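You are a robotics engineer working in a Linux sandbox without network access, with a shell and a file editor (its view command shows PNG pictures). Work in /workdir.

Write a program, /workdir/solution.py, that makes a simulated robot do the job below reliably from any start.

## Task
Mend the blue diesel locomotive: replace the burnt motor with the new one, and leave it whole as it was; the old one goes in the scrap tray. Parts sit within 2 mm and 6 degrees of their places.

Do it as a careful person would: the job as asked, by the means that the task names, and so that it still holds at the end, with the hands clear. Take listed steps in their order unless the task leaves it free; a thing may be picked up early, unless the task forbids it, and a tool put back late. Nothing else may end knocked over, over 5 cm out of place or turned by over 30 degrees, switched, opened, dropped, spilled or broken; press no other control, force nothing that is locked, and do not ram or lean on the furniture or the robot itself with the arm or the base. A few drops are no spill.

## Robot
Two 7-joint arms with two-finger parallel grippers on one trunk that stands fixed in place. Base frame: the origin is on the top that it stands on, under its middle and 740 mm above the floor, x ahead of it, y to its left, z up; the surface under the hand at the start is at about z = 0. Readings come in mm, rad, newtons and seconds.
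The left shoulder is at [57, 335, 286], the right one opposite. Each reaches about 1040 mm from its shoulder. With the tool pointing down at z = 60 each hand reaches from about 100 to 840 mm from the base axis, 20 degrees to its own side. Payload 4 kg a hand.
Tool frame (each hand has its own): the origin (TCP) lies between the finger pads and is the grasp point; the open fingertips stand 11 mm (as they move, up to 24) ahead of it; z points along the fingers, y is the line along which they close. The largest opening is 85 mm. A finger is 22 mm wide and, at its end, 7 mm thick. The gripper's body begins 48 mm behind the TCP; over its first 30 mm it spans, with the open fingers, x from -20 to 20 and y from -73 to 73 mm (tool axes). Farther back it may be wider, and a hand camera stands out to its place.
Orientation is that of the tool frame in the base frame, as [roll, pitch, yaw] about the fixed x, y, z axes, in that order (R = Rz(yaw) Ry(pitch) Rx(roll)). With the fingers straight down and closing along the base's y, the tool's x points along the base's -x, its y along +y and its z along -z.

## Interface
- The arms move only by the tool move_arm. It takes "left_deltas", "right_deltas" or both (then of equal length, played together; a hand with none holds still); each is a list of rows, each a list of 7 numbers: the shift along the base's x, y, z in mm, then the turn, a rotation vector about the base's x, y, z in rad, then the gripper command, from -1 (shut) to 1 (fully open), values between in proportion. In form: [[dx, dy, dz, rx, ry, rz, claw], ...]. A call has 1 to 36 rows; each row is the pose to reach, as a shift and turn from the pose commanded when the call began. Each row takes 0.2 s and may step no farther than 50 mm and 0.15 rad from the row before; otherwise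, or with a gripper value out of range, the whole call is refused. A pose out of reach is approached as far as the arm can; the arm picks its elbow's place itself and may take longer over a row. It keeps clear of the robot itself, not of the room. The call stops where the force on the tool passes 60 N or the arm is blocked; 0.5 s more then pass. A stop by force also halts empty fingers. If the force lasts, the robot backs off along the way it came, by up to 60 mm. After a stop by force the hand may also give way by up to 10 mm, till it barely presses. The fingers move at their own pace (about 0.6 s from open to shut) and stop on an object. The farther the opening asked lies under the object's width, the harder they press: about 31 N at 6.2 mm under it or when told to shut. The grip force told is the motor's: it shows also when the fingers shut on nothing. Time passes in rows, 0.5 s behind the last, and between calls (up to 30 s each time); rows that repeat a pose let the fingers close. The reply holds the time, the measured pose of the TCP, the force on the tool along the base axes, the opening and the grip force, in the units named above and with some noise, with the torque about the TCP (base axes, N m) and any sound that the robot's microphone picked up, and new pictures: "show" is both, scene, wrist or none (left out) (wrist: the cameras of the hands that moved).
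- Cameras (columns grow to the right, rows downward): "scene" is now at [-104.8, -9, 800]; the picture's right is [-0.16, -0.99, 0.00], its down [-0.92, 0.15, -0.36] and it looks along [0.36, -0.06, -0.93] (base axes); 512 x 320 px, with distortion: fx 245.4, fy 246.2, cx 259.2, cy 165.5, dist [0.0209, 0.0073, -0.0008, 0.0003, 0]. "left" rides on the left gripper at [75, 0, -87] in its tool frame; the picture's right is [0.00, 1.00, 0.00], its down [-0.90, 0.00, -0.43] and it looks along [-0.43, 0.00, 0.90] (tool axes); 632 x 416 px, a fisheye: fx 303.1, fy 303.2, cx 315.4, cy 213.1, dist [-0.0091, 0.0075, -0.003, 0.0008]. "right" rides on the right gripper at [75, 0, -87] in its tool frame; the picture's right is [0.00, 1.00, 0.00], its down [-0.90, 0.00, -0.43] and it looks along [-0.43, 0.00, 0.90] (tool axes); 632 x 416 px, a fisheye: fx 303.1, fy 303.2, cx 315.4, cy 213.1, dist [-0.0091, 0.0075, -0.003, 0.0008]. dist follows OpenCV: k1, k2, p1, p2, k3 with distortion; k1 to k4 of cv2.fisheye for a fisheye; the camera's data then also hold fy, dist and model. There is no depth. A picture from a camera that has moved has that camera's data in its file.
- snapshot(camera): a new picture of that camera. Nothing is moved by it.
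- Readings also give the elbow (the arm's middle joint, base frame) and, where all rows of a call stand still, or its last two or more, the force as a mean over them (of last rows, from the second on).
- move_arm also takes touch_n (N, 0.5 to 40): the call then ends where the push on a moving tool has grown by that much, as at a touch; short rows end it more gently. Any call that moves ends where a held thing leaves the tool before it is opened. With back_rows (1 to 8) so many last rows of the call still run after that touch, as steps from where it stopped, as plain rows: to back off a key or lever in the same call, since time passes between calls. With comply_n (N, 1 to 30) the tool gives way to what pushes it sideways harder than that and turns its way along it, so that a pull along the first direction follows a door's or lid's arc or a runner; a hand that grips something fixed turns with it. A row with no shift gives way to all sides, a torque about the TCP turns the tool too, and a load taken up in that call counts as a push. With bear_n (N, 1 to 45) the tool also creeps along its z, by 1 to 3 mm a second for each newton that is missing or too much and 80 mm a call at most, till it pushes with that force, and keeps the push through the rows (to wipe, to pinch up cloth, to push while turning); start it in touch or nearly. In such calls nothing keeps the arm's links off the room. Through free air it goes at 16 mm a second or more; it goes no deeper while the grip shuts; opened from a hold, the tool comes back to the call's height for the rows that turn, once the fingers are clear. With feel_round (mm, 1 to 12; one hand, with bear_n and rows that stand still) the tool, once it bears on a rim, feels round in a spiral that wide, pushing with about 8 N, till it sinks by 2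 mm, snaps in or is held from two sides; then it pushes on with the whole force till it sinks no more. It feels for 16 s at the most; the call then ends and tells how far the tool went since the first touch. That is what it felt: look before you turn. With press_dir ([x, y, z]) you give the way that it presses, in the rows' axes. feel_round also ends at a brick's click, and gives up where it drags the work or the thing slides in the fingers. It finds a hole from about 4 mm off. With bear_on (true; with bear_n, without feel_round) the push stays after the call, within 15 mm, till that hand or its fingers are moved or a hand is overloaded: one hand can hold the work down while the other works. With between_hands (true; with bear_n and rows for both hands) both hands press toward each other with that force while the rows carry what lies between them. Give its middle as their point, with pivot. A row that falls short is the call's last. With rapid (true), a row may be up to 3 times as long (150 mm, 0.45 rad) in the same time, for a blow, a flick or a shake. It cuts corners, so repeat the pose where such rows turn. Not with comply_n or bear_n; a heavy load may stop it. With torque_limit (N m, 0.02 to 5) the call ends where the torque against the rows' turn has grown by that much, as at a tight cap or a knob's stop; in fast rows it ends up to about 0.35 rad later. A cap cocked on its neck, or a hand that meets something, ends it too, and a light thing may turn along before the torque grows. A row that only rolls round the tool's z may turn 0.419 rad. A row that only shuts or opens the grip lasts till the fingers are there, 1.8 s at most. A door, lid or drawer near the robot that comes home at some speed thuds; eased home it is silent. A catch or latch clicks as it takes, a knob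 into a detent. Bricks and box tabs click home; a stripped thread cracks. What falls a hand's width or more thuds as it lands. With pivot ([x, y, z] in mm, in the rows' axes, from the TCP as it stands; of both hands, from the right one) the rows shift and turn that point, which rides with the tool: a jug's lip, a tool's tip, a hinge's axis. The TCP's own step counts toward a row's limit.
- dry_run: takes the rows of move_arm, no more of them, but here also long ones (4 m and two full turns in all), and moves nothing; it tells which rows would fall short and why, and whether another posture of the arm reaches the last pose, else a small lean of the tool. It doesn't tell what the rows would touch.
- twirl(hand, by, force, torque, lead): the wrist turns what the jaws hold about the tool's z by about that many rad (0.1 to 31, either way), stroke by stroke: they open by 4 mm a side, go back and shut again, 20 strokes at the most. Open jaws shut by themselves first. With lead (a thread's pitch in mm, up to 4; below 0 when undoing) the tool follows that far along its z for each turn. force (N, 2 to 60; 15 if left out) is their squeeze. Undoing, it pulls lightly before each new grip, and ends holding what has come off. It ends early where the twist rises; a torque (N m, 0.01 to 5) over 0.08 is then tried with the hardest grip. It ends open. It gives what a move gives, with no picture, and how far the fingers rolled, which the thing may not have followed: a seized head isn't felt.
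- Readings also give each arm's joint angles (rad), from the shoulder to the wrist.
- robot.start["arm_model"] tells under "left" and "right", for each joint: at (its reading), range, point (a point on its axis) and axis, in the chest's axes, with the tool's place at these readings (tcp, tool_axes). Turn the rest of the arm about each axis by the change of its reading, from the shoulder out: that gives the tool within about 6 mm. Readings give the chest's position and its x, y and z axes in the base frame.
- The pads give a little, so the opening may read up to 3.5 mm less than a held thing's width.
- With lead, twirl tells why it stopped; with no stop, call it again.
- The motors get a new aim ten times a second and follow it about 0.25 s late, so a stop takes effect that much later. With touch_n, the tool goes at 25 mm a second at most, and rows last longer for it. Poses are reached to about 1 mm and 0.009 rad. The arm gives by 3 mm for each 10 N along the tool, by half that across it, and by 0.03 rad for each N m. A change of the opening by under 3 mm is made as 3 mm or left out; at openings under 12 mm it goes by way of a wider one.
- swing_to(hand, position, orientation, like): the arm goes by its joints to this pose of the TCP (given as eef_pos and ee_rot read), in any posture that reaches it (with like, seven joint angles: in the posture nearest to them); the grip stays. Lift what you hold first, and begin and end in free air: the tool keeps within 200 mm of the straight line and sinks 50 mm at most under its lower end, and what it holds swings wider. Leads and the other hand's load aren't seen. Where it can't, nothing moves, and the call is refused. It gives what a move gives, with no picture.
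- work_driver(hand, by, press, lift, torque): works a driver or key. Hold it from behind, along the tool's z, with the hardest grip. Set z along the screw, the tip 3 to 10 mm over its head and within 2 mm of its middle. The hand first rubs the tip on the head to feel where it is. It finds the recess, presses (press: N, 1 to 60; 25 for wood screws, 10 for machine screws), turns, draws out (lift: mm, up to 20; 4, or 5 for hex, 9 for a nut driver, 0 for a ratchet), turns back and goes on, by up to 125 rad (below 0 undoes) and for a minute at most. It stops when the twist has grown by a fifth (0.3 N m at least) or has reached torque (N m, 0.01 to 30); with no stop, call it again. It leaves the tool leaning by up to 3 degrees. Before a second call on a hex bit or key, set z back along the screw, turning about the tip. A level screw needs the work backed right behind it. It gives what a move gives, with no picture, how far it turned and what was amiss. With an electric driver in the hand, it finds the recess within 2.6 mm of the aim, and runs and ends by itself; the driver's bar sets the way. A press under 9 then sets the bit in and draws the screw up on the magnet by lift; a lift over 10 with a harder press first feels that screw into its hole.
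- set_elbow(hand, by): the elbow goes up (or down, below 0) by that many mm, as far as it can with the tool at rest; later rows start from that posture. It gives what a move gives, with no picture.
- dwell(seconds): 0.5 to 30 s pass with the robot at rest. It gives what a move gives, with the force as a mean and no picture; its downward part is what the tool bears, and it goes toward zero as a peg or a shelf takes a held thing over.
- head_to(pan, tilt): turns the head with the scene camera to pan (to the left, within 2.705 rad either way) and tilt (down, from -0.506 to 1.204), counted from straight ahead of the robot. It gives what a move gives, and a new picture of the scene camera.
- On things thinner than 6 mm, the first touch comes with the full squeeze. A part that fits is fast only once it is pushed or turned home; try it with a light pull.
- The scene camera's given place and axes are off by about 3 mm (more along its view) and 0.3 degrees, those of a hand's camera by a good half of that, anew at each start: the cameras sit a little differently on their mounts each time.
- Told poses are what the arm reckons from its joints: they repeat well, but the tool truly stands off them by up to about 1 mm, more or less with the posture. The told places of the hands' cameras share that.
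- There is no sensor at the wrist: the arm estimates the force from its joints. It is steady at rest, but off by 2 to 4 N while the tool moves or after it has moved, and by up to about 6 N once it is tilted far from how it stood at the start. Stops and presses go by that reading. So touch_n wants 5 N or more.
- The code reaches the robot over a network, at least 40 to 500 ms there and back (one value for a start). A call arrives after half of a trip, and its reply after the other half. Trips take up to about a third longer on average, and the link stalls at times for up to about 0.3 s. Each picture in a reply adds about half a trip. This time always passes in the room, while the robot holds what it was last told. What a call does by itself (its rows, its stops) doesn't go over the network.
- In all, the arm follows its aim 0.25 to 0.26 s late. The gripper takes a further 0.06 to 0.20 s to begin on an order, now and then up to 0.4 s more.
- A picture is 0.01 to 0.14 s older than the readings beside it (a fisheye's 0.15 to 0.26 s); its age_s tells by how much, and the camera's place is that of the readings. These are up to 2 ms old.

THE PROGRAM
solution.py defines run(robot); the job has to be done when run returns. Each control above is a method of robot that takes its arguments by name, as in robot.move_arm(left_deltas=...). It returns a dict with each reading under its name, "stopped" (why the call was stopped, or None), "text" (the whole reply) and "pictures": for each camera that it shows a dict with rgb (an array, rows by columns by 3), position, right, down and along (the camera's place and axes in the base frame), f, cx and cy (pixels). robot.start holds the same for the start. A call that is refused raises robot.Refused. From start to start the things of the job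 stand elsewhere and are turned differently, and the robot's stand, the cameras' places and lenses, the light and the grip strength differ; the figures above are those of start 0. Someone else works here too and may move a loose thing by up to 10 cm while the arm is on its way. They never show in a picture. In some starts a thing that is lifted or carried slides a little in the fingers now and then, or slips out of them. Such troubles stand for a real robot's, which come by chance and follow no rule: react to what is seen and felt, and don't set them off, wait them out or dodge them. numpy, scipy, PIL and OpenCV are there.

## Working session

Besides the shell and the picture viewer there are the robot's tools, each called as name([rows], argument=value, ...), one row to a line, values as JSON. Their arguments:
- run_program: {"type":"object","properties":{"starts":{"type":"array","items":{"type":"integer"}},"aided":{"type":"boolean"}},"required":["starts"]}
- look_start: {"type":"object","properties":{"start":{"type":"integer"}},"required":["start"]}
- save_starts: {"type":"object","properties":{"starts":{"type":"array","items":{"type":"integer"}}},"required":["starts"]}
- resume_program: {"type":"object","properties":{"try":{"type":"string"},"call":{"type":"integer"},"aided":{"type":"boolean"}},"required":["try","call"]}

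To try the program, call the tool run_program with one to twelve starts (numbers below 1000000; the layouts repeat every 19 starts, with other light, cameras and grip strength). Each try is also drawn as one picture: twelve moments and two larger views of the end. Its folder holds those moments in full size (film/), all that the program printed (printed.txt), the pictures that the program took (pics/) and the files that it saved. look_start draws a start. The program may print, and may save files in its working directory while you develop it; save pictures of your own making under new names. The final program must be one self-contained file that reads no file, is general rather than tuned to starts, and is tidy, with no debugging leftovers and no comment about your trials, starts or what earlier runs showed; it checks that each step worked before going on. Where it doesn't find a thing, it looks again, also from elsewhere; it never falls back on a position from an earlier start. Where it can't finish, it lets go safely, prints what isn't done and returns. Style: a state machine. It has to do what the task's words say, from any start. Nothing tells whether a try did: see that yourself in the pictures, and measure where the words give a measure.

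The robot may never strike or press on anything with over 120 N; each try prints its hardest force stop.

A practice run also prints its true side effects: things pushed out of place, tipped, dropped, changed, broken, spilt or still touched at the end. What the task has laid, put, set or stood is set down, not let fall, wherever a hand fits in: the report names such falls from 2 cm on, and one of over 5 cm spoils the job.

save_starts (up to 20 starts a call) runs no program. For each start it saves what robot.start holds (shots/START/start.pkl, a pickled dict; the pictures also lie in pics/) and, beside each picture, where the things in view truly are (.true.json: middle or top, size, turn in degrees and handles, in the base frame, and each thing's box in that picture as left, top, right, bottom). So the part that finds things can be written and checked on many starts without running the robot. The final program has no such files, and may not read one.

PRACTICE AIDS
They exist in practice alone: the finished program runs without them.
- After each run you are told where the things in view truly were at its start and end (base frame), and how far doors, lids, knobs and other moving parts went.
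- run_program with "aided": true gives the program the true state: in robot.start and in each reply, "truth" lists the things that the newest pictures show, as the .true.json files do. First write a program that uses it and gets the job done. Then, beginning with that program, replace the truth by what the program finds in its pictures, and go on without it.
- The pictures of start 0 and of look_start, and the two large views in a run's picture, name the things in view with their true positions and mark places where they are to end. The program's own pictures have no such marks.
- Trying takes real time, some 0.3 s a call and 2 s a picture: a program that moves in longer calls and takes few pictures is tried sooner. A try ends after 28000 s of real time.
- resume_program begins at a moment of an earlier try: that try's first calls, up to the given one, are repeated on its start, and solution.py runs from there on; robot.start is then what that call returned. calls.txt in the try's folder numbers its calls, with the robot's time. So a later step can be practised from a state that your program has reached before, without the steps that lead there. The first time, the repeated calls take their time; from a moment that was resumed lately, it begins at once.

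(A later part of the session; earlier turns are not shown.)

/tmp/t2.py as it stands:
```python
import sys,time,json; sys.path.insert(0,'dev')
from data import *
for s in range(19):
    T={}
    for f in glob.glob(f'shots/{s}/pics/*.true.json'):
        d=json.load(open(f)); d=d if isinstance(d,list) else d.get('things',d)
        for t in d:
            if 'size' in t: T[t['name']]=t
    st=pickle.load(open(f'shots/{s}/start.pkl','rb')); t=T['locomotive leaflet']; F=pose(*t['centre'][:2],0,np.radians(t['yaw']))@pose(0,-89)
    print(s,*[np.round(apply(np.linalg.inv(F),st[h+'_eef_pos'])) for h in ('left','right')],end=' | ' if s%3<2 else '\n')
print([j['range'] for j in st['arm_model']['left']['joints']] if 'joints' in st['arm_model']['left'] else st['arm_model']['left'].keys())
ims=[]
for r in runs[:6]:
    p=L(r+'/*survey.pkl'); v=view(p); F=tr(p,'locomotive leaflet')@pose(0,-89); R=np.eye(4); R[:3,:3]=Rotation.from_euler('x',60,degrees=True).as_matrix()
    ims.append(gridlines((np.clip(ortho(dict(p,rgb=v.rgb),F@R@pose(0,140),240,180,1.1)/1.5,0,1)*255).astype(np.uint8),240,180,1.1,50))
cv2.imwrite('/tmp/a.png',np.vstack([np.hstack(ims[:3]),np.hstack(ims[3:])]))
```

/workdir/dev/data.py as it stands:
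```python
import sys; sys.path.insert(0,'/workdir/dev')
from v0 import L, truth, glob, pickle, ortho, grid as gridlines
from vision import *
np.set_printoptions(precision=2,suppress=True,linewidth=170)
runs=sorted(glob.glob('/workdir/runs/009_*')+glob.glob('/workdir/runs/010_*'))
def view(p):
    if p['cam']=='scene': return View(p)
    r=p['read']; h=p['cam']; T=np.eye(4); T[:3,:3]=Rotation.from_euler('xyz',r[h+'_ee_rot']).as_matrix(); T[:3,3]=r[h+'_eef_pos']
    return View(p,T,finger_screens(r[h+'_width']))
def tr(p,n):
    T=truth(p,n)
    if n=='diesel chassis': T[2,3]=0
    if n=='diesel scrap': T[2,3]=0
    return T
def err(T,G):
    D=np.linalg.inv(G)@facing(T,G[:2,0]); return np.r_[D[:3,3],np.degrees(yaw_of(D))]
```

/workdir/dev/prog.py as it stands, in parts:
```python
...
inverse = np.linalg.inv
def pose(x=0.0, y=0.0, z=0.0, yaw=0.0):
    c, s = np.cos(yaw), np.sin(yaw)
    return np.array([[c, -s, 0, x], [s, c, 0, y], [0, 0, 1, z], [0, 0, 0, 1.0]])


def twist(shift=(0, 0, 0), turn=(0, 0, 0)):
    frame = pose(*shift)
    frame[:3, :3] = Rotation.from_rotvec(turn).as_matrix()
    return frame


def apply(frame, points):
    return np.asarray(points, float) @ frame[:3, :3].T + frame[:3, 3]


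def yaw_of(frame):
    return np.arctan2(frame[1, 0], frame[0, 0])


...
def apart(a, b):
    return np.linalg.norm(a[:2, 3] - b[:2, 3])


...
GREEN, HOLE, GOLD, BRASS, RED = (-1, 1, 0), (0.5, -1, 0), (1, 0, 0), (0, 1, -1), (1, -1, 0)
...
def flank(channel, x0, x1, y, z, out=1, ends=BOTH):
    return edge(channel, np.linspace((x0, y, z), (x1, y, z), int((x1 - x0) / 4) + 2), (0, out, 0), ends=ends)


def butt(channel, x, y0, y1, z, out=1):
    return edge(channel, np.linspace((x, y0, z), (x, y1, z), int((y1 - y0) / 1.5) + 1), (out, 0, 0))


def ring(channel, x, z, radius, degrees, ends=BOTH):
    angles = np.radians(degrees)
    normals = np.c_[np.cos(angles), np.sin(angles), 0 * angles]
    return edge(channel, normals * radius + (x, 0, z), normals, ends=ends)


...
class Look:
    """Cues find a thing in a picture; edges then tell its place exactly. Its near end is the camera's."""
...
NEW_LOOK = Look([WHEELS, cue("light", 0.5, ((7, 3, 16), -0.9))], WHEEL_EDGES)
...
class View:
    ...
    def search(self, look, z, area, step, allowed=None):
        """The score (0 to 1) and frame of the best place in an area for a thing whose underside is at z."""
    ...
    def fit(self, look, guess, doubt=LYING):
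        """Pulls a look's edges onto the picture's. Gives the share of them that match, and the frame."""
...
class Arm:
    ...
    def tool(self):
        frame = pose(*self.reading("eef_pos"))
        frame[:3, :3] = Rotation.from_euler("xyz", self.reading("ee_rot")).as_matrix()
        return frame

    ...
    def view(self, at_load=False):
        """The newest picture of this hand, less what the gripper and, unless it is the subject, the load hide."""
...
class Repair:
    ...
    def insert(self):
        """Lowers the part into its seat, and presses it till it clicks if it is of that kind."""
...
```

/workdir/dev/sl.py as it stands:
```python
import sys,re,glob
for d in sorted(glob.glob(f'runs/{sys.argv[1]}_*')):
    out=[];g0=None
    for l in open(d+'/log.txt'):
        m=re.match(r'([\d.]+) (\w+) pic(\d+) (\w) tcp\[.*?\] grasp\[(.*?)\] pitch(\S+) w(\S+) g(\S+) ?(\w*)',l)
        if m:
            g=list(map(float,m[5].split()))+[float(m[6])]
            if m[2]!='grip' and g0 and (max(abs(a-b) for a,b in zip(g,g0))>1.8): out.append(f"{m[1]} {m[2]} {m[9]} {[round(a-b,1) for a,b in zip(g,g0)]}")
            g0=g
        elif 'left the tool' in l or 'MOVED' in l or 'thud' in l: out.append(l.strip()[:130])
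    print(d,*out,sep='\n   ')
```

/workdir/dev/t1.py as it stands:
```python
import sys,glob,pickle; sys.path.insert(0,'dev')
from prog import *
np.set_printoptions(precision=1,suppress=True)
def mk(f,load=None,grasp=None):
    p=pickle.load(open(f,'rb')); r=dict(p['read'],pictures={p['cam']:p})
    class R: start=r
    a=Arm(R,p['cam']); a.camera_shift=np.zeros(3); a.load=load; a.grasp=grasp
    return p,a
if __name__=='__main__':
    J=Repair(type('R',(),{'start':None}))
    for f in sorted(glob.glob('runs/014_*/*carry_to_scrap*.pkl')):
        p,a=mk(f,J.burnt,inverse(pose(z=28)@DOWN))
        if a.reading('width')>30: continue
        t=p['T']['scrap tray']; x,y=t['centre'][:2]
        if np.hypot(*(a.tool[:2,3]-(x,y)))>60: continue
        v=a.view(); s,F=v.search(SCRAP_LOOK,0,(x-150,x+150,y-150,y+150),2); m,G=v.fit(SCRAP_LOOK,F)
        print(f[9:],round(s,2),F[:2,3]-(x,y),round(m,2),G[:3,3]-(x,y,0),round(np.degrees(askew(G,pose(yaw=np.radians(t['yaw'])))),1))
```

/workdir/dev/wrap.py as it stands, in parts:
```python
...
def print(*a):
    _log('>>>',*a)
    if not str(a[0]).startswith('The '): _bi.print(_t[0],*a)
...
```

```bash
cd /workdir && ls runs | tail -14; python3 dev/sl.py 019; cut -c1-190 runs/019_start12/log.txt | sed -n '1,200p' | grep -v ' off \[' | head -90
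```

```text
017_start2
018_start2
019_start12
019_start2
019_start31
019_start33
019_start34
019_start35
019_start37
019_start39
019_start45
019_start46
019_start47
019_start49
runs/019_start12
   MOVED 142.6 [ 349. -289.    5.] -109.0 -> circuit board [ 332. -384.    5.] -109.0 0
   176.4 carry_to_seat circuit [0.1, 0.0, 2.1, -0.5]
runs/019_start2
   146.8 insert circuit [-0.1, 0.1, 1.8, -0.2]
runs/019_start31
runs/019_start33
   135.7 lift circuit [0.1, -0.2, 2.1, -0.3]
   139.9 carry_to_seat circuit [-0.2, 0.0, 2.4, -0.6]
runs/019_start34
   32.8 lift body [0.7, -0.2, 6.7, 0.2]
   99.3 move_arm ['stopped in row 6 (right hand): the held thing left the tool; the commanded pose is now the measured one']
   145.2 lift new [-2.8, -0.1, 2.5, -0.8]
   MOVED 153.4 [ 453. -197.   13.] -101.0 -> new motor [ 453. -198.    8.] -101.0 0
   MOVED 185.7 [157.  89.   5.] -94.0 -> circuit board [151.  34.   5.] -94.0 0
   226.1 carry_to_seat body [-0.1, 0.1, 5.6, 0.1]
runs/019_start35
   MOVED 141.0 [182. -98.   5.] -56.0 -> circuit board [154. -11.   5.] -56.0 0
   213.7 move_arm ['stopped in row 8 (right hand): the held thing left the tool; the commanded pose is now the measured one']
   284.7 carry_to_seat body [-1.4, -0.5, 11.7, 0.2]
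   MOVED 286.2 [302. 118.  12.] -76.0 -> service stand [308. 119.  22.] -76.0 18
   MOVED 286.2 [302. 118.  37.] -77.0 -> new motor [315. 121.  46.] -77.0 18
   MOVED 286.2 [302. 118.  33.] -76.0 -> diesel chassis [314. 121.  42.] -76.0 18
   MOVED 286.2 [302. 118.  52.] -77.0 -> circuit board [320. 122.  60.] -76.0 18
   MOVED 287.4 [308. 119.  22.] -76.0 -> service stand [313. 120.  28.] -76.0 29
   MOVED 287.4 [315. 121.  46.] -77.0 -> new motor [325. 123.  49.] -76.0 29
   MOVED 287.4 [314. 121.  42.] -76.0 -> diesel chassis [322. 123.  45.] -76.0 29
   MOVED 287.4 [320. 122.  60.] -76.0 -> circuit board [331. 125.  63.] -77.0 29
   MOVED 288.5 [313. 120.  28.] -76.0 -> service stand [310. 120.  25.] -76.0 22
   MOVED 288.5 [325. 123.  49.] -76.0 -> new motor [319. 122.  47.] -76.0 22
   MOVED 288.5 [322. 123.  45.] -76.0 -> diesel chassis [317. 122.  44.] -76.0 22
   MOVED 288.5 [331. 125.  63.] -77.0 -> circuit board [325. 123.  62.] -77.0 22
   MOVED 291.8 [320. 122.  48.] -76.0 -> new motor [316. 121.  46.] -76.0 18
   MOVED 291.8 [318. 122.  44.] -76.0 -> diesel chassis [314. 121.  42.] -76.0 18
   MOVED 291.8 [325. 124.  62.] -76.0 -> circuit board [320. 122.  60.] -77.0 18
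   MOVED 295.3 [308. 119.  22.] -76.0 -> service stand [306. 119.  18.] -76.0 9
   MOVED 295.3 [315. 121.  45.] -76.0 -> new motor [310. 120.  42.] -76.0 9
   MOVED 295.3 [314. 121.  41.] -76.0 -> diesel chassis [309. 120.  38.] -76.0 9
   MOVED 295.3 [319. 122.  60.] -77.0 -> circuit board [312. 120.  57.] -76.0 9
   MOVED 297.8 [305. 119.  17.] -76.0 -> service stand [314. 120.  12.] -76.0 0
   MOVED 297.8 [308. 120.  41.] -76.0 -> new motor [314. 120.  37.] -76.0 0
   MOVED 297.8 [307. 119.  37.] -76.0 -> diesel chassis [314. 120.  33.] -76.0 0
   MOVED 297.8 [310. 120.  56.] -76.0 -> circuit board [314. 120.  52.] -76.0 0
   313.8 insert body [0.2, -0.3, 6.1, -0.1]
runs/019_start37
runs/019_start39
runs/019_start45
   80.0 lift burnt [-1.3, -0.1, 2.7, -0.2]
runs/019_start46
runs/019_start47
runs/019_start49
25.0 survey pic1 body:err[-0.4  7.3  0.   1. ]new motor:err[ 3.9  8.1  0.  -2. ] 
   camera right [0.  0.9 1.1]
32.6 find pic3 r tcp[150.4  61.8 130.3] body:err[ 0.1  0.2 -1.1 -0.1] 
37.7 grip pic4 r tcp[143.5  64.3  60.1] grasp[-0.1  0.  31.1] pitch-0.0 w34.8 g33.9 body:err[-0.3  0.3  0.  -0.1] 
    39.1 move_arm ['heard: pop']
40.6 lift pic5 r tcp[143.9  64.4  98.3] grasp[-0.5  0.  31.1] pitch0.0 w34.8 g33.8 body:err[ 0.1 -0.2  0.2 -0.1] 
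43.3 carry_aside pic6 r tcp[236.8   7.9  79.8] grasp[-0.5  0.  31.1] pitch0.0 w34.8 g34.1 body:err[-0.3 -0.5 -0.3 -0.1] 
50.2 set_down pic6 r tcp[237.4   8.   75.1]  
>>> The body is aside.
52.1 check pic7 r tcp[236.7   9.3 104.2] {'name': 'locomotive body', 'centre': [237.0, 8.0, 18.0], 'size': [214.0, 35.0, 36.0], 'yaw': -109.0, 'tilt': 0, 'foot_top_z': [0.0, 36.0]} 
54.6 find pic8 r tcp[142.8  63.3 130.4] circuit board:err[-0.3 -0.  -1.3 -0.1] 
59.0 grip pic9 r tcp[143.6  64.7  73.7] grasp[-0.7  0.  26.7] pitch0.2 w15.9 g33.8 circuit board:err[-0.2  0.3 -0.  -0.1] 
    60.3 move_arm ['heard: pop']
61.5 lift pic10 r tcp[143.6  64.5  88.9] grasp[-0.1  0.  26.7] pitch0.4 w15.9 g33.7 circuit board:err[-0.7  0.4  0.2 -0.2] 
67.1 carry_aside pic11 r tcp[ 348.6 -288.4   55.1] grasp[-0.1  0.  26.7] pitch0.4 w15.9 g33.9 circuit board:err[-1.7  0.   0.4 -0.2] 
72.3 set_down pic11 r tcp[ 349.4 -287.5   45. ]  
>>> The circuit board is aside.
74.4 check pic12 r tcp[ 349.  -288.5  104.4] {'name': 'circuit board', 'centre': [349.0, -289.0, 5.0], 'size': [102.0, 24.0, 10.0], 'yaw': -109.0, 'tilt': 0, 'foot_top_z': [0.0, 10.0]} 
78.5 find pic13 r tcp[142.5  64.3 130. ] burnt motor:err[-0.2 -0.2 -1.  -0.3] 
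84.3 grip pic14 r tcp[143.   63.1  57.5] grasp[ 0.3  0.  28.5] pitch-0.0 w20.0 g19.0 burnt motor:err[ 0.6  0.3  0.  -0.2] 
86.8 lift pic15 r tcp[142.7  63.   75.1] grasp[-0.  -0.1 28.5] pitch-0.1 w20.0 g19.5 burnt motor:err[ 1.1  0.  -0.4 -0.3] 
92.1 carry_to_scrap pic16 r tcp[222.4 317.1  56.5] grasp[-0.  -0.1 28.5] pitch-0.1 w20.0 g18.9 burnt motor:err[ 1.1 -0.6  0.  -0.2] 
97.8 set_down pic16 r tcp[221.5 316.5  56.7]  
>>> The burnt motor is in the scrap tray.
99.9 check pic17 r tcp[222.5 318.1 104.7] {'name': 'burnt motor', 'centre': [222.0, 318.0, 12.0], 'size': [71.0, 20.0, 16.0], 'yaw': -96.0, 'tilt': 0, 'foot_top_z': [4.0, 20.0]} 
   camera left [0.  2.5 0.7]
115.1 find pic19 l tcp[ 219.2 -201.9  129.3] new motor:err[ 0.2  0.2 -2.1  0.5] 
119.9 grip pic20 l tcp[ 211.2 -198.2   32. ] grasp[-0.2  0.  28. ] pitch0.1 w20.0 g18.8 new motor:err[ 0.  -0.8 -0.   0.4] 
122.7 lift pic21 l tcp[ 210.9 -198.7   56.4] grasp[-0.2 -0.1 28. ] pitch0.2 w20.0 g19.2 new motor:err[-0.4 -0.   0.4  0.4] 
126.9 carry_to_seat pic22 l tcp[150.3  85.7  90.6] grasp[-0.4  0.1 28. ] pitch0.1 w20.0 g19.5 new motor:err[-1.2 -0.3  0.6 -0.2] chassis:err[-0.  -0.  -0.2  0.2] 
132.3 insert pic23 l tcp[142.7  63.6  57.6] grasp[-0.5  0.1 28. ] pitch0.1 w20.0 g19.2 new motor:err[-1.  -0.6  0.6  0.3] 
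134.6 leave_seated pic23 l tcp[143.   63.4  82.1]  
>>> The new motor is in its place.
136.6 check pic24 l tcp[143.2  63.9 104.6] {'name': 'new motor', 'centre': [143.0, 63.0, 37.0], 'size': [71.0, 20.0, 16.0], 'yaw': -109.0, 'tilt': 0, 'foot_top_z': [29.0, 45.0]} 
140.8 find pic25 l tcp[ 348.2 -288.8  129.5] circuit board:err[ 0.3 -0.7 -1.8  0. ] 
   MOVED 142.6 [ 349. -289.    5.] -109.0 -> circuit board [ 332. -384.    5.] -109.0 0
      weak fit BOARD_LOOK 0.11 pic26 [ 342.8 -285.6   -1.9]
142.6 grip pic26 l tcp[ 348.6 -288.5   44.3]  
>>> Setback: the circuit board doesn't show clearly from close by.
144.1 recover pic26 l tcp[ 348.4 -288.2  105. ]  
161.9 find pic29 r tcp[ 331.3 -384.4  130.5] circuit board:err[-1.1 -0.2 -2.9 -0.4] 
166.7 grip pic30 r tcp[ 332.6 -383.    26.7] grasp[-0.1  0.  26.7] pitch-0.1 w15.9 g33.6 circuit board:err[-0.6 -0.7  0.   0.5] 
169.7 lift pic31 r tcp[ 332.9 -383.2   55. ] grasp[-0.  -0.1 25.2] pitch0.2 w15.9 g33.9 circuit board:err[-0.6 -0.4  0.8  0.1] 
176.4 carry_to_seat pic32 r tcp[136.1  43.   87.7] grasp[ 0.1 -0.1 27.3] pitch-0.3 w15.9 g33.8 circuit board:err[-0.2 -0.   2.4 -0.7] chassis:err[-0.2  0.1 -0.8 -0.4] 
181.3 insert pic33 r tcp[143.2  64.4  77.3] grasp[ 0.   0.2 27.3] pitch-0.5 w15.9 g33.7 circuit board:err[-0.2  0.3  2.  -0.4] 
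    182.9 move_arm ['heard: snap']
183.6 press pic33 r tcp[143.5  64.5  76. ] grasp[ 0.   0.2 27.3] pitch-0.5 w15.9 g33.8 circuit board:err[-0.4  0.5  1.7 -0.3] 
185.8 leave_seated pic33 r tcp[143.2  64.7  94.4]  
      weak fit CHASSIS_LOOK 0.6 pic34 [142.9  64.1  -1.1]
>>> The circuit board is in its place.
187.5 check pic34 r tcp[143.2  64.1 104.6] {'name': 'circuit board', 'centre': [143.0, 64.0, 52.0], 'size': [102.0, 24.0, 10.0], 'yaw': -109.0, 'tilt': 0, 'foot_top_z': [47.0, 57.0]} 
190.0 find pic35 r tcp[236.9   9.1 130.4] body:err[-1.  -1.1 -0.8 -0.1] 
195.7 grip pic36 r tcp[236.6   9.5  31.5] grasp[-0.4  0.  31.5] pitch0.1 w34.8 g33.8 body:err[-0.  -0.5 -0.  -0.1] 
198.5 lift pic37 r tcp[236.6   8.3  59.2] grasp[-0.7 -0.2 31.5] pitch0.1 w34.8 g33.7 body:err[ 0.2  0.4 -0.3 -0.1] 
200.3 carry_to_seat pic38 r tcp[183.7  28.2 100.1] grasp[-0.6  0.2 31.5] pitch0.2 w34.8 g33.5 body:err[-0.4 -0.5  0.6 -0.2] chassis:err[-0.5  0.  -1.1 -0.1] 
209.1 insert pic39 r tcp[143.2  64.6  62.3] grasp[-0.5  0.  31.5] pitch0.2 w34.8 g33.4 body:err[-0.4  0.1  0.8 -0.1] 
    212.3 move_arm ['heard: snap']
213.1 press pic39 r tcp[143.2  64.4  60.5] grasp[-0.5  0.  31.5] pitch0.2 w34.8 g34.0 body:err[-0.   0.1 -0.  -0.1] 
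215.6 leave_seated pic39 r tcp[143.2  65.  104.6]  
>>> The body is in its place.
217.3 check pic40 r tcp[143.2  64.  104. ] {'name': 'locomotive body', 'centre': [143.0, 64.0, 47.0], 'size': [214.0, 35.0, 36.0], 'yaw': -109.0, 'tilt': 0, 'foot_top_z': [29.0, 65.0]} 
>>> The locomotive is mended.
227.7 finish pic40  
```

```bash
cd /workdir && ls runs | awk -F_ '{print $1}' | uniq -c | tr '\n' ' '; echo; grep -h -B1 -A3 'slipped out' runs/01[3-9]_*/log.txt | grep -E 'slipped|MOVED' | cut -c1-160; echo; cut -c1-170 runs/019_start35/log.txt | grep -v ' off \[' | sed -n '/^13[0-9]/,/^284/p'
```

```text
      1 002       1 003       1 004       1 005       1 006       1 007       1 008       2 009      12 010       1 011       2 012       1 013      12 014       1 015       1 016       1 017       1 018      12 019 
>>> Setback: the new motor slipped out of the fingers.
>>> Setback: the circuit board slipped out of the fingers.

131.2 insert pic23 l tcp[302.  117.5  57.7] grasp[-0.2  0.2 28.2] pitch-0.3 w20.1 g17.8 new motor:err[ 0.3 -0.2  0.5  0.3] 
133.7 leave_seated pic23 l tcp[302.9 117.2  81.5]  
>>> The new motor is in its place.
135.7 check pic24 l tcp[302.4 117.9 105. ] {'name': 'new motor', 'centre': [302.0, 118.0, 37.0], 'size': [71.0, 20.0, 16.0], 'yaw': -77.0, 'tilt': 0, 'foot_top_z': [29.0,
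      weak fit BOARD_LOOK 0.76 pic25 [181.8 -99.1  -3.6]
139.1 find pic25 l tcp[180.8 -97.3 129.6] circuit board:err[ 0.8 -0.8 -3.6 -0.1] 
   MOVED 141.0 [182. -98.   5.] -56.0 -> circuit board [154. -11.   5.] -56.0 0
      weak fit BOARD_LOOK 0.12 pic26 [ 178.  -106.2   -5.3]
141.0 grip pic26 l tcp[181.8 -98.2  44. ]  
>>> Setback: the circuit board doesn't show clearly from close by.
142.6 recover pic26 l tcp[182.3 -98.9 105. ]  
      weak fit BOARD_LOOK 0.59 pic27 [155.  -11.   -1.9]
      weak fit BOARD_LOOK 0.57 pic28 [155.2 -11.   -2.7]
      weak fit BOARD_LOOK 0.47 pic28 [157.8 -17.5  13.8]
      weak fit BOARD_LOOK 0.35 pic28 [158.2 -23.8  32.8]
      weak fit BOARD_LOOK 0.3 pic28 [169.7 -38.8  42.9]
      weak fit BOARD_LOOK 0.4 pic31 [144.7   9.2  35.3]
      weak fit BOARD_LOOK 0.38 pic31 [143.9  10.6  38.3]
      weak fit BOARD_LOOK 0.44 pic32 [141.9   5.8  32.3]
      weak fit BOARD_LOOK 0.42 pic32 [143.6   8.5  34.3]
165.0 find pic32 r tcp[154.1  -9.2 130.1] body:err[-1.6 -0.5  0.5 -0.5] 
>>> Setback: the body leaves no room to take the circuit board.
166.9 recover pic32 r tcp[154.2  -9.2 130. ]  
169.1 find pic33 r tcp[181.4  95.1 129.7] body:err[-1.8 -0.4  1.  -0.5] 
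174.6 grip pic34 r tcp[181.2  96.3  31.2] grasp[-0.6  0.  31.2] pitch0.4 w35.0 g37.4 body:err[-2.  -0.2 -0.  -0.5] 
177.7 lift pic35 r tcp[180.7  96.2  59. ] grasp[-0.5 -0.1 31.2] pitch0.5 w35.0 g37.9 body:err[-1.9  0.2 -0.2 -0.5] 
183.7 carry_aside pic36 r tcp[ 325.1 -336.1   59.1] grasp[-0.5 -0.1 31.2] pitch0.5 w35.0 g37.6 body:err[-1.   0.  -0.1  0.4] 
189.5 set_down pic36 r tcp[ 324.4 -336.    75. ]  
>>> The body is aside.
191.7 check pic37 r tcp[ 325.8 -336.6  105.2] {'name': 'locomotive body', 'centre': [326.0, -337.0, 18.0], 'size': [214.0, 35.0, 36.0], 'yaw': -37.0, 'tilt': 0, 'foot_top
      weak fit BOARD_LOOK 0.42 pic38 [143.9   8.5  33.8]
      weak fit BOARD_LOOK 0.42 pic38 [142.8  10.2  37.1]
195.4 find pic38 r tcp[153.3  -8.7 129.9] circuit board:err[-1.6  1.1  0.2 -0.1] 
202.5 grip pic39 r tcp[154.2  -8.7  26.5] grasp[-0.2  0.  26.5] pitch0.1 w16.0 g37.8 circuit board:err[-1.4  0.2  0.  -0.2] 
206.3 lift pic40 r tcp[152.9 -10.2  66.1] grasp[ 0.3  0.3 26.5] pitch0.2 w16.0 g38.4 circuit board:err[-2.4  0.4  0.6 -0.4] DETOUR
211.6 carry_aside pic41 r tcp[ 461.2 -223.8   66.4] grasp[ 0.3  0.3 26.5] pitch0.2 w16.0 g37.8 circuit board:err[-2.6  0.2 -0.1 -0.2] DETOUR
    213.7 move_arm ['stopped in row 8 (right hand): the held thing left the tool; the commanded pose is now the measured one']
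213.7 set_down pic41 r tcp[ 461.  -224.2   44.8]  DETOUR
>>> Setback: the circuit board slipped out of the fingers.
216.5 recover pic41 r tcp[ 461.3 -224.1  105.5]  
      weak fit BOARD_LOOK 0.44 pic42 [ 461.  -220.9   32.2]
      weak fit BOARD_LOOK 0.38 pic42 [ 456.9 -203.6   36.7]
217.8 find pic42 r tcp[ 460.8 -224.1  129.4] circuit board:err[-1.2 -0.   0.5 -0.3] 
225.9 grip pic43 r tcp[ 461.2 -224.4   26.8] grasp[-0.1  0.  26.1] pitch0.0 w16.0 g37.9 circuit board:err[-1.4  0.6  0.7 -0.3] 
229.0 lift pic44 r tcp[ 460.9 -224.6   66.6] grasp[ 0.4 -0.4 26.1] pitch0.1 w16.0 g37.9 circuit board:err[-1.8 -0.2  0.5 -0.4] DETOUR
230.7 carry_aside pic45 r tcp[ 469.  -216.5   65.8] grasp[ 0.4 -0.4 26.1] pitch0.1 w16.0 g37.9 circuit board:err[-1.9 -0.1  0.7 -0.4] DETOUR
237.0 set_down pic45 r tcp[ 470.  -216.7   45.2]  DETOUR
239.7 check pic46 r tcp[ 469.4 -216.2  105.4] {'name': 'circuit board', 'centre': [470.0, -218.0, 5.0], 'size': [102.0, 24.0, 10.0], 'yaw': -76.0, 'tilt': 0, 'foot_top_z'
241.2 find pic47 r tcp[ 469.3 -217.2  130.1] circuit board:err[-1.5 -0.5 -0.  -0.3] 
245.8 grip pic48 r tcp[ 468.8 -216.5   27.3] grasp[ 0.   0.  27.3] pitch-0.1 w16.0 g38.3 circuit board:err[-1.5  0.3 -0.  -0.3] 
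248.6 lift pic49 r tcp[ 468.3 -216.5   55.1] grasp[ 0.3 -0.2 27.3] pitch-0.0 w16.0 g37.7 circuit board:err[-1.9 -0.4 -0.2 -0.2] 
253.6 carry_to_seat pic50 r tcp[308.3  95.5  90.7] grasp[ 0.2 -0.5 27.3] pitch0.0 w16.0 g38.0 circuit board:err[-2.8 -0.5  0.4 -0.5] chassis:err[-1.6  0.1 -0.2 -0.5] 
258.9 insert pic51 r tcp[301.7 119.2  76. ] grasp[ 0.2  0.  27.3] pitch0.0 w16.0 g38.1 circuit board:err[-2.4  0.4  0.7  0.1] 
    261.3 move_arm ['heard: snap']
262.2 press pic51 r tcp[301.6 119.3  74.4] grasp[ 0.2  0.  27.3] pitch0.0 w16.0 g37.8 circuit board:err[-1.6  0.2  0.1  0.2] 
264.4 leave_seated pic51 r tcp[301. 119.  91.]  
      weak fit CHASSIS_LOOK 0.64 pic52 [301.5 119.2   0.4]
>>> The circuit board is in its place.
265.6 check pic52 r tcp[302.1 119.5 105. ] {'name': 'circuit board', 'centre': [302.0, 118.0, 52.0], 'size': [102.0, 24.0, 10.0], 'yaw': -77.0, 'tilt': 0, 'foot_top_z': [
269.7 find pic53 r tcp[ 325.1 -336.3  130.3] body:err[-1.2  0.5  0.3  0.4] 
276.1 grip pic54 r tcp[ 325.1 -335.3   31.5] grasp[-0.3  0.  31.5] pitch-0.2 w35.0 g38.2 body:err[-1.5 -0.5  0.   0.4] 
279.0 lift pic55 r tcp[ 324.9 -335.5   59.2] grasp[-0.2  0.1 31.5] pitch-0.2 w35.0 g37.7 body:err[-1.4  0.8 -0.3  0.2] 
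284.7 carry_to_seat pic56 r tcp[257.5  86.6  99.3] grasp[-1.6 -0.4 43.2] pitch-0.0 w35.0 g37.7 body:err[-1.9  0.3  3.1 -0.3] chassis:err[-1.4  0.1  0.4 -0.4] 
```

```bash
cd /workdir && cat dev/t2.py; cat dev/show.py; ls runs/019_start35/*.pkl | xargs -n1 basename | tr '\n' ' '; cut -c1-170 runs/019_start34/log.txt | grep -v ' off \[' | sed -n '/^8[0-9]/,/^16[0-9]/p'
```

```text
import sys,glob,pickle; sys.path.insert(0,'dev')
from t1 import *
for f,look,n in [(f'runs/019_start35/{k}_*',BOARD_LOOK,'circuit board') for k in (25,27,28,29,30,31,32)]+[(f'runs/019_start12/{k}_*',BOARD_LOOK,'circuit board') for k in (27,28,29)]:
    f=glob.glob(f)[0]; p=pickle.load(open(f,'rb'))
    t=p['T'][n]; x,y=t['centre'][:2]
    v=View(p) if p['cam']=='scene' else mk(f)[1].view()
    s,F=v.search(look,0,(x-60,x+60,y-60,y+60),2); m,G=v.fit(look,F)
    print(f[9:],p['cam'],np.array(p['position']),round(s,2),F[:2,3]-(x,y),round(np.degrees(askew(F,pose(yaw=np.radians(t['yaw'])))),1),round(m,2),G[:3,3]-(x,y,0),round(np.degrees(askew(G,pose(yaw=np.radians(t['yaw'])))),1))
import sys,pickle,cv2,glob,os,numpy as np
# show.py out scale cols file[:x0,y0,x1,y1] ...
out,sc,cols=sys.argv[1],float(sys.argv[2]),int(sys.argv[3]); ims=[]
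for f in sys.argv[4:]:
    f,_,c=f.partition(':'); f=sorted(glob.glob(f))[0]
    im=pickle.load(open(f,'rb'))['rgb'][...,::-1] if f.endswith('pkl') else cv2.imread(f)
    if c:
        x0,y0,x1,y1=map(int,c.split(',')); im=im[y0:y1,x0:x1]
    ims.append(cv2.resize(np.ascontiguousarray(im),None,fx=sc,fy=sc,interpolation=cv2.INTER_CUBIC if sc>=1 else cv2.INTER_AREA))
H=max(i.shape[0] for i in ims);Wd=max(i.shape[1] for i in ims)
ims=[np.pad(i,((0,H-i.shape[0]),(0,Wd-i.shape[1]),(0,0))) for i in ims]
while len(ims)%cols: ims.append(np.zeros_like(ims[0]))
cv2.imwrite(out,np.vstack([np.hstack(ims[i:i+cols]) for i in range(0,len(ims),cols)]))
01_survey_body.pkl 02_find_body.pkl 03_find_body.pkl 04_grip_body.pkl 05_lift_body.pkl 06_carry_aside_body.pkl 07_check_body.pkl 08_find_circuit.pkl 09_grip_circuit.pkl 10_lift_circuit.pkl 11_carry_aside_circuit.pkl 12_check_circuit.pkl 13_find_burnt.pkl 14_find_burnt.pkl 15_grip_burnt.pkl 16_lift_burnt.pkl 17_carry_to_scrap_burnt.pkl 18_check_burnt.pkl 19_find_new.pkl 20_grip_new.pkl 21_lift_new.pkl 22_carry_to_seat_new.pkl 23_insert_new.pkl 24_check_new.pkl 25_find_circuit.pkl 26_grip_circuit.pkl 27_find_circuit.pkl 28_find_circuit.pkl 29_find_circuit.pkl 30_find_circuit.pkl 31_find_circuit.pkl 32_find_circuit.pkl 33_find_body.pkl 34_grip_body.pkl 35_lift_body.pkl 36_carry_aside_body.pkl 37_check_body.pkl 38_find_circuit.pkl 39_grip_circuit.pkl 40_lift_circuit.pkl 41_carry_aside_circuit.pkl 42_find_circuit.pkl 43_grip_circuit.pkl 44_lift_circuit.pkl 45_carry_aside_circuit.pkl 46_check_circuit.pkl 47_find_circuit.pkl 48_grip_circuit.pkl 49_lift_circuit.pkl 50_carry_to_seat_circuit.pkl 51_insert_circuit.pkl 52_check_circuit.pkl 53_find_body.pkl 54_grip_body.pkl 55_lift_body.pkl 56_carry_to_seat_body.pkl 57_insert_body.pkl 58_recover_body.pkl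 59_carry_to_seat_body.pkl 60_carry_to_seat_body.pkl 61_insert_body.pkl 62_check_body.pkl 82.3 set_down pic16 r tcp[338.8 278.3  58.7]  
>>> The burnt motor is in the scrap tray.
84.5 check pic17 r tcp[339.9 278.4 105.5] {'name': 'burnt motor', 'centre': [339.0, 279.0, 12.0], 'size': [71.0, 20.0, 16.0], 'yaw': -93.0, 'tilt': 0, 'foot_top_z': [4.0,
89.2 find pic18 r tcp[ 314.  -280.1  129.7] new motor:err[ 0.3 -0.4 -0.7 -0.6] 
94.9 grip pic19 r tcp[ 314.  -291.4   31.6] grasp[ 0.3  0.  27.6] pitch0.2 w20.0 g17.5 new motor:err[ 1.  -0.2  0.  -0.4] 
97.6 lift pic20 r tcp[ 313.8 -290.8   55.1] grasp[ 0.5  0.5 27.6] pitch0.3 w20.0 g18.4 new motor:err[ 0.1  0.1  0.5 -0.4] 
    99.3 move_arm ['stopped in row 6 (right hand): the held thing left the tool; the commanded pose is now the measured one']
99.3 carry_to_seat pic21 r tcp[ 289.8 -212.1   74.6]  chassis:err[ 1.5 -0.8  0.   0.6] 
>>> Setback: the new motor slipped out of the fingers.
100.3 recover pic21 r tcp[ 289.9 -211.8  105.2]  
      weak fit NEW_LOOK 0.54 pic22 [ 302.3 -257.2    4.7]
      weak fit NEW_LOOK 0.42 pic22 [ 303.7 -250.1   19. ]
      weak fit NEW_LOOK 0.3 pic22 [ 302.  -242.2   34.7]
      weak fit NEW_LOOK 0.55 pic22 [ 326.2 -224.9   46.3]
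      weak fit NEW_LOOK 0.66 pic23 [ 303.  -255.2    3.1]
      weak fit NEW_LOOK 0.57 pic23 [ 301.7 -251.    17.4]
      weak fit NEW_LOOK 0.47 pic23 [ 301.3 -246.    32.3]
      weak fit NEW_LOOK 0.4 pic23 [ 302.4 -240.8   49. ]
      weak fit NEW_LOOK 0.57 pic24 [ 302.9 -254.5    3.5]
      weak fit NEW_LOOK 0.59 pic24 [ 303.3 -251.    15.9]
      weak fit NEW_LOOK 0.54 pic24 [ 302.8 -246.9   29.3]
      weak fit NEW_LOOK 0.41 pic24 [ 312.6 -195.4   47. ]
      weak fit NEW_LOOK 0.68 pic25 [ 302.4 -253.9    1.5]
      weak fit NEW_LOOK 0.51 pic25 [ 302.8 -251.6   16.4]
      weak fit NEW_LOOK 0.52 pic25 [ 302.7 -248.8   30.8]
      weak fit NEW_LOOK 0.47 pic25 [ 303.3 -246.    46.4]
110.5 find pic25 r tcp[ 302.7 -254.8  229.4] new motor:err[ 4.1 -0.8  1.5 -0.6] TILT14 
      weak fit NEW_LOOK 0.54 pic26 [ 302.6 -256.1    3.9]
113.3 grip pic26 r tcp[ 302.7 -253.8   82.1]  
>>> Setback: the new motor doesn't show clearly from close by.
114.3 recover pic26 r tcp[ 302.1 -253.5  105.5]  
      weak fit NEW_LOOK 0.54 pic27 [ 302.7 -255.     3.9]
      weak fit NEW_LOOK 0.54 pic27 [ 303.1 -251.4   16.5]
      weak fit NEW_LOOK 0.51 pic27 [ 303.3 -247.8   28.9]
      weak fit NEW_LOOK 0.42 pic27 [ 312.1 -195.9   46.2]
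      weak fit NEW_LOOK 0.68 pic28 [ 302.3 -253.8    1.7]
      weak fit NEW_LOOK 0.57 pic28 [ 302.5 -251.9   15.9]
      weak fit NEW_LOOK 0.54 pic28 [ 302.6 -249.1   30.4]
      weak fit NEW_LOOK 0.42 pic28 [ 304.  -245.9   48.1]
117.9 find pic28 r tcp[ 302.9 -253.9  230.3] new motor:err[ 4.1 -0.9  1.7  0.1] TILT14 
      weak fit NEW_LOOK 0.53 pic29 [ 304.4 -250.1    3.2]
121.4 grip pic29 r tcp[ 301.7 -253.    81.8]  
>>> Setback: the new motor doesn't show clearly from close by.
122.5 recover pic29 r tcp[ 301.7 -253.5  105.2]  
      weak fit NEW_LOOK 0.54 pic30 [ 302.5 -254.8    3.3]
      weak fit NEW_LOOK 0.51 pic30 [ 303.  -251.2   15.9]
      weak fit NEW_LOOK 0.55 pic30 [ 302.6 -247.    29.3]
      weak fit NEW_LOOK 0.41 pic30 [ 311.8 -195.4   46.4]
      weak fit NEW_LOOK 0.68 pic31 [ 302.9 -252.9    1.1]
      weak fit NEW_LOOK 0.7 pic31 [ 304.5 -244.3   14.6]
      weak fit NEW_LOOK 0.66 pic31 [ 304.8 -241.6   24.3]
      weak fit NEW_LOOK 0.37 pic31 [ 303.7 -246.3   47.3]
126.0 find pic31 r tcp[ 302.4 -254.   229.8] new motor:err[-5.7 -0.6 14.6 -0.2] TILT14 
      weak fit NEW_LOOK 0.47 pic32 [ 302.7 -250.8   16.4]
129.3 grip pic32 r tcp[ 304.4 -244.2   81.9]  
>>> Setback: the new motor doesn't show clearly from close by.
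130.3 recover pic32 r tcp[ 304.7 -244.8  105.2]  
      weak fit NEW_LOOK 0.52 pic33 [ 303.6 -251.     0.1]
      weak fit NEW_LOOK 0.47 pic33 [ 302.9 -250.9   16.8]
      weak fit NEW_LOOK 0.43 pic33 [ 303.  -246.3   29.3]
      weak fit NEW_LOOK 0.36 pic33 [ 306.7 -194.    47. ]
      weak fit NEW_LOOK 0.65 pic34 [ 302.1 -254.8    2.3]
      weak fit NEW_LOOK 0.58 pic34 [ 302.6 -251.8   16.4]
      weak fit NEW_LOOK 0.52 pic34 [ 301.3 -248.    31.7]
      weak fit NEW_LOOK 0.37 pic34 [ 302.5 -244.4   48.2]
133.9 find pic34 r tcp[ 304.9 -244.4  230. ] new motor:err[ 5.1 -0.9  2.3 -0.2] TILT14 
      weak fit NEW_LOOK 0.66 pic35 [ 304.5 -249.7    3.2]
142.2 grip pic35 r tcp[ 304.8 -250.4   29.1] grasp[ 0.7  0.  25.9] pitch-0.1 w20.0 g18.2 new motor:err[-0.4  0.9  2.2  0.1] TILT14 
      weak fit NEW_LOOK 0.67 pic36 [ 304.2 -252.    37.8]
145.2 lift pic36 r tcp[ 304.7 -249.9   66.2] grasp[-2.1 -0.1 28.4] pitch-0.9 w20.0 g18.6 new motor:err[ 3.1 -0.3 -0.2  0.3] TILT14 DETOUR
148.2 carry_aside pic37 r tcp[ 453.6 -198.1   68.4] grasp[-2.1 -0.1 28.4] pitch-0.9 w20.0 g18.6 new motor:err[ 2.5 -0.3  0.1  0.5] TILT13 DETOUR
      weak fit NEW_LOOK 0.68 pic37 [ 453.2 -200.4   40.1]
   MOVED 153.4 [ 453. -197.   13.] -101.0 -> new motor [ 453. -198.    8.] -101.0 0
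154.4 set_down pic37 r tcp[ 454.1 -197.2   48.9]  DETOUR
156.6 check pic38 r tcp[ 452.7 -199.2  104.9] {'name': 'new motor', 'centre': [453.0, -198.0, 8.0], 'size': [71.0, 20.0, 16.0], 'yaw': -101.0, 'tilt': 0, 'foot_top_z': [0
158.0 find pic39 r tcp[ 452.7 -198.4  130.1] new motor:err[ 0.2 -0.4 -0.7 -0.1] 
163.9 grip pic40 r tcp[ 452.7 -198.9   28.6] grasp[-0.1  0.  28.6] pitch0.3 w20.0 g17.5 new motor:err[ 0.9 -0.1 -0.   0.2] 
```

```bash
cd /workdir && cat > dev/t3.py <<'E'
import sys,glob,pickle; sys.path.insert(0,'dev')
from t1 import *
for k in (22,23,26,27,29,32,35):
    f=glob.glob(f'runs/019_start34/{k}_*')[0]; p,a=mk(f); v=a.view()
    t=p['T']['new motor']; x,y=t['centre'][:2]
    print(k,a.tool[:3,3],t['centre'],t['foot_top_z'])
    for z in (2,16,30):
        s,F=v.search(NEW_LOOK,z,(x-60,x+60,y-60,y+60),2); o=[]
        for pitch in (0,0.25,-0.25):
            m,G=v.fit(NEW_LOOK,F@twist(turn=(0,pitch,0)),(5,5,6,1e-3,0.08,0.07))
            c=apply(G,(0,0,8))-t['centre']
            o.append(f'{m:.2f} {c} {np.degrees(np.arcsin(G[2,0])):.0f}')
        print('   ',z,round(s,2),*o,sep=' | ')
E
python3 dev/t3.py
```

```text
22 [ 290.5 -211.8  130.1] [304.0, -250.0, 17.0] [0.0, 34.0]
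    | 2 | 0.99 | 0.54 [-0.5 -6.1 -4.2] -2 | 0.96 [ 1.1 -4.  -7.2] -14 | 0.44 [ 2.2  0.8 -9.9] 14
    | 16 | 0.95 | 0.43 [-1.4  0.6 10.3] -0 | 0.86 [0.9 2.9 4.2] -17 | 0.27 [ 3.5 10.3  4. ] 14
    | 30 | 0.83 | 0.42 [-1.5  8.  22.1] -2 | 0.89 [ 0.9 10.  16. ] -20 | 0.34 [ 2.  18.  15.2] 12
23 [ 290.3 -211.6  229.4] [304.0, -250.0, 17.0] [0.0, 34.0]
    | 2 | 0.99 | 0.71 [ 0.1 -5.  -6.6] -1 | 1.00 [ 0.8 -3.  -9.3] -16 | 0.52 [-1.  -7.4 -4.7] 13
    | 16 | 0.98 | 0.54 [-1.1 -0.7  8.2] -1 | 1.00 [0.7 2.2 3.3] -18 | 0.53 [-1.3 -2.7  9.6] 12
    | 30 | 0.95 | 0.50 [-1.2  4.1 23. ] -1 | 1.00 [ 0.7  7.5 16.6] -20 | 0.42 [ 1.3 14.4 19.2] 14
26 [ 302.7 -253.8   82.1] [304.0, -250.0, 17.0] [0.0, 34.0]
    | 2 | 0.99 | 0.59 [ 1.4 -0.1 -6.6] -1 | 0.93 [ 0.7 -3.1 -6. ] -13 | 0.43 [ 1.7  0.3 -9.3] 12
    | 16 | 0.94 | 0.55 [ 0.3 -0.5  7.4] -2 | 0.93 [1.6 1.5 3. ] -16 | 0.37 [4.3 7.1 1.6] 12
    | 30 | 0.84 | 0.50 [10.9 49.7 19.1] -4 | 0.50 [10.4 48.2 20.9] -16 | 0.37 [ 8.2 53.7 23.8] 15
27 [ 302.7 -254.5  129.7] [304.0, -250.0, 17.0] [0.0, 34.0]
    | 2 | 1.0 | 1.00 [  0.3  -4.9 -12.5] -10 | 1.00 [ 0.7 -2.7 -7. ] -13 | 0.45 [-0.3 -6.8 -3.4] 12
    | 16 | 0.97 | 0.54 [ 0.4 -1.3  6.5] -2 | 1.00 [1.3 1.1 2.8] -16 | 0.45 [ 0.2 -3.3  9.1] 13
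    | 30 | 0.88 | 0.54 [ 0.8  2.6 19.8] -2 | 1.00 [ 2.1  5.2 13.6] -20 | 0.33 [ 4.4 13.9 20.3] 15
29 [ 301.7 -253.    81.8] [304.0, -250.0, 17.0] [0.0, 34.0]
    | 2 | 0.99 | 0.52 [ 1.3 -0.7 -7.3] 1 | 0.92 [ 0.7 -3.6 -6.3] -12 | 0.45 [-0.2 -7.7 -3.2] 10
    | 16 | 0.94 | 0.48 [2.1 3.9 1.6] -4 | 0.93 [1.6 1.6 3.8] -16 | 0.27 [4.6 8.  3.6] 13
    | 30 | 0.82 | 0.50 [ 9.5 50.6 20.7] -3 | 0.51 [ 9.1 48.9 21.7] -15 | 0.46 [ 9.1 53.1 21.2] 12
32 [ 304.4 -244.2   81.9] [304.0, -250.0, 17.0] [0.0, 34.0]
    | 2 | 0.99 | 0.55 [ 1.  -1.6 -8.9] -0 | 0.94 [ 0.7 -3.9 -6.6] -12 | 0.42 [-1.2 -7.3 -1. ] 12
    | 16 | 0.93 | 0.46 [0.5 0.3 8.5] -3 | 0.86 [1.8 2.3 4.2] -16 | 0.28 [ 4.2 12.7  8. ] 16
    | 30 | 0.74 | 0.40 [ 4.5 53.1 23.3] -1 | 0.29 [ 4.7 50.  22.6] -15 | 0.33 [ 5.1 50.8 19.3] 11
35 [ 301.6 -254.7   82.3] [304.0, -250.0, 17.0] [0.0, 34.0]
    | 2 | 0.99 | 0.67 [ 1.6  0.3 -6.3] 0 | 1.00 [ 1.  -2.9 -5.8] -12 | 0.70 [  0.6  -3.8 -14.7] 8
    | 16 | 0.94 | 0.59 [2.3 3.9 1.1] -4 | 0.96 [1.8 1.6 3.3] -16 | 0.28 [4.2 8.5 3.8] 13
    | 30 | 0.85 | 0.47 [ 9.3 50.5 20.2] -3 | 0.51 [ 9.7 48.4 20.6] -16 | 0.39 [ 8.1 53.6 24.7] 14
```

```bash
cd /workdir && cat > dev/t4.py <<'E'
import sys,glob,pickle; sys.path.insert(0,'dev')
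from t1 import *
rest=[butt(GOLD, 17, 9.5, 9.5, 1.7, -1),butt(GREEN, 51, 1, 7, 1.6), butt(GREEN, 29, 0.7, 2.3, 2.4, -1), flank(GREEN, 23, 27, 4, 2.4, -1),ring(HOLE, 44, 1.6, 2.4, (20, 60, 90))]
V={'now':[flank(GOLD, 20, 48, 10.3, 1.7), flank(GOLD, 20, 48, 8.7, 1.7, -1)]+rest,
   'green in':[flank(GOLD, 20, 48, 10.3, 1.7), flank(GREEN, 20, 48, 8.7, 1.7)]+rest,
   'blue out':[flank(GOLD, 20, 48, 8.7, 1.7,-1), flank(BRASS, 20, 48, 10.3, 1.7)]+rest,
   'plate':[flank(GOLD, 20, 48, 8.7, 1.7,-1), flank((0,0,-1), 20, 48, 12, 1.6)]+rest,
   }
R={}
for f in sorted(glob.glob('runs/01[49]_*/*_circuit.pkl')):
    st=f.split('/')[-1].split('_')[1]
    if st not in('find','check','grip'): continue
    p=pickle.load(open(f,'rb'))
    if p['cam']=='scene' or 'circuit board' not in p['T']: continue
    t=p['T']['circuit board']; a=mk(f)[1]
    G=pose(*t['centre'][:2],t['foot_top_z'][0],np.radians(t['yaw']))
    if apart(G,a.tool)>100 or a.tool[2,3]>200: continue
    v=a.view(); key=(st=='grip' and 'near' or 'far', 'table' if G[2,3]<10 else 'seat')
    for n,e in V.items():
        m,F=v.fit(Look([],e),G@pose(1,1,0,0.02)); D=inverse(G)@F
        R.setdefault((key,n),[]).append([m,*D[:3,3],np.degrees(yaw_of(D))])
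np.set_printoptions(precision=2)
for k in sorted(R):
    r=np.array(R[k]); print(k,len(r),'match',np.percentile(r[:,0],(0,10,50)),'mean',r[:,1:].mean(0),'sd',r[:,1:].std(0))
E
python3 dev/t4.py
```

```text
(('far', 'seat'), 'blue out') 54 match [0.7  0.73 0.79] mean [ 0.68  0.35 -0.01  0.02] sd [1.79 1.47 1.65 0.35]
(('far', 'seat'), 'green in') 54 match [0.69 0.77 0.86] mean [ 0.77  0.34 -0.53  0.02] sd [1.79 1.47 1.65 0.36]
(('far', 'seat'), 'now') 54 match [0.88 0.91 0.95] mean [ 0.73  0.34 -0.33  0.01] sd [1.78 1.47 1.62 0.34]
(('far', 'seat'), 'plate') 54 match [0.72 0.73 0.77] mean [ 0.82  0.34 -0.78  0.01] sd [1.8  1.47 1.67 0.35]
(('far', 'table'), 'blue out') 57 match [0.56 0.62 0.66] mean [ 0.06  0.38 -0.09  0.08] sd [1.44 1.44 1.39 0.3 ]
(('far', 'table'), 'green in') 57 match [0.62 0.71 0.8 ] mean [ 0.15  0.37 -0.8   0.03] sd [1.42 1.45 1.52 0.29]
(('far', 'table'), 'now') 57 match [0.57 0.88 0.91] mean [ 0.16  0.38 -0.87  0.11] sd [1.43 1.45 1.6  0.48]
(('far', 'table'), 'plate') 57 match [0.77 0.87 0.91] mean [ 0.15  0.39 -0.99  0.05] sd [1.45 1.45 1.63 0.3 ]
(('near', 'seat'), 'blue out') 31 match [0.76 0.8  0.84] mean [1.02 0.48 0.2  0.04] sd [2.02 1.43 1.79 0.33]
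(('near', 'seat'), 'green in') 31 match [0.8  0.81 0.91] mean [ 1.14  0.48 -0.23  0.03] sd [2.01 1.43 1.72 0.32]
(('near', 'seat'), 'now') 31 match [0.93 0.94 0.97] mean [ 1.1   0.48 -0.12  0.03] sd [2.01 1.43 1.73 0.32]
(('near', 'seat'), 'plate') 31 match [0.76 0.78 0.8 ] mean [ 1.19  0.48 -0.41  0.02] sd [2.01 1.42 1.73 0.33]
(('near', 'table'), 'blue out') 28 match [0.47 0.61 0.76] mean [ 0.06 -0.1   0.95  0.04] sd [1.6  2.62 2.11 0.33]
(('near', 'table'), 'green in') 28 match [0.29 0.76 0.88] mean [ 0.14  0.14 -0.19 -0.04] sd [1.69 1.78 1.45 0.56]
(('near', 'table'), 'now') 28 match [0.4  0.85 0.9 ] mean [ 0.1   0.11 -0.03 -0.08] sd [1.72 1.81 1.51 0.6 ]
(('near', 'table'), 'plate') 28 match [0.35 0.86 0.9 ] mean [ 0.12  0.06 -0.06  0.04] sd [1.78 2.11 1.55 0.32]
```

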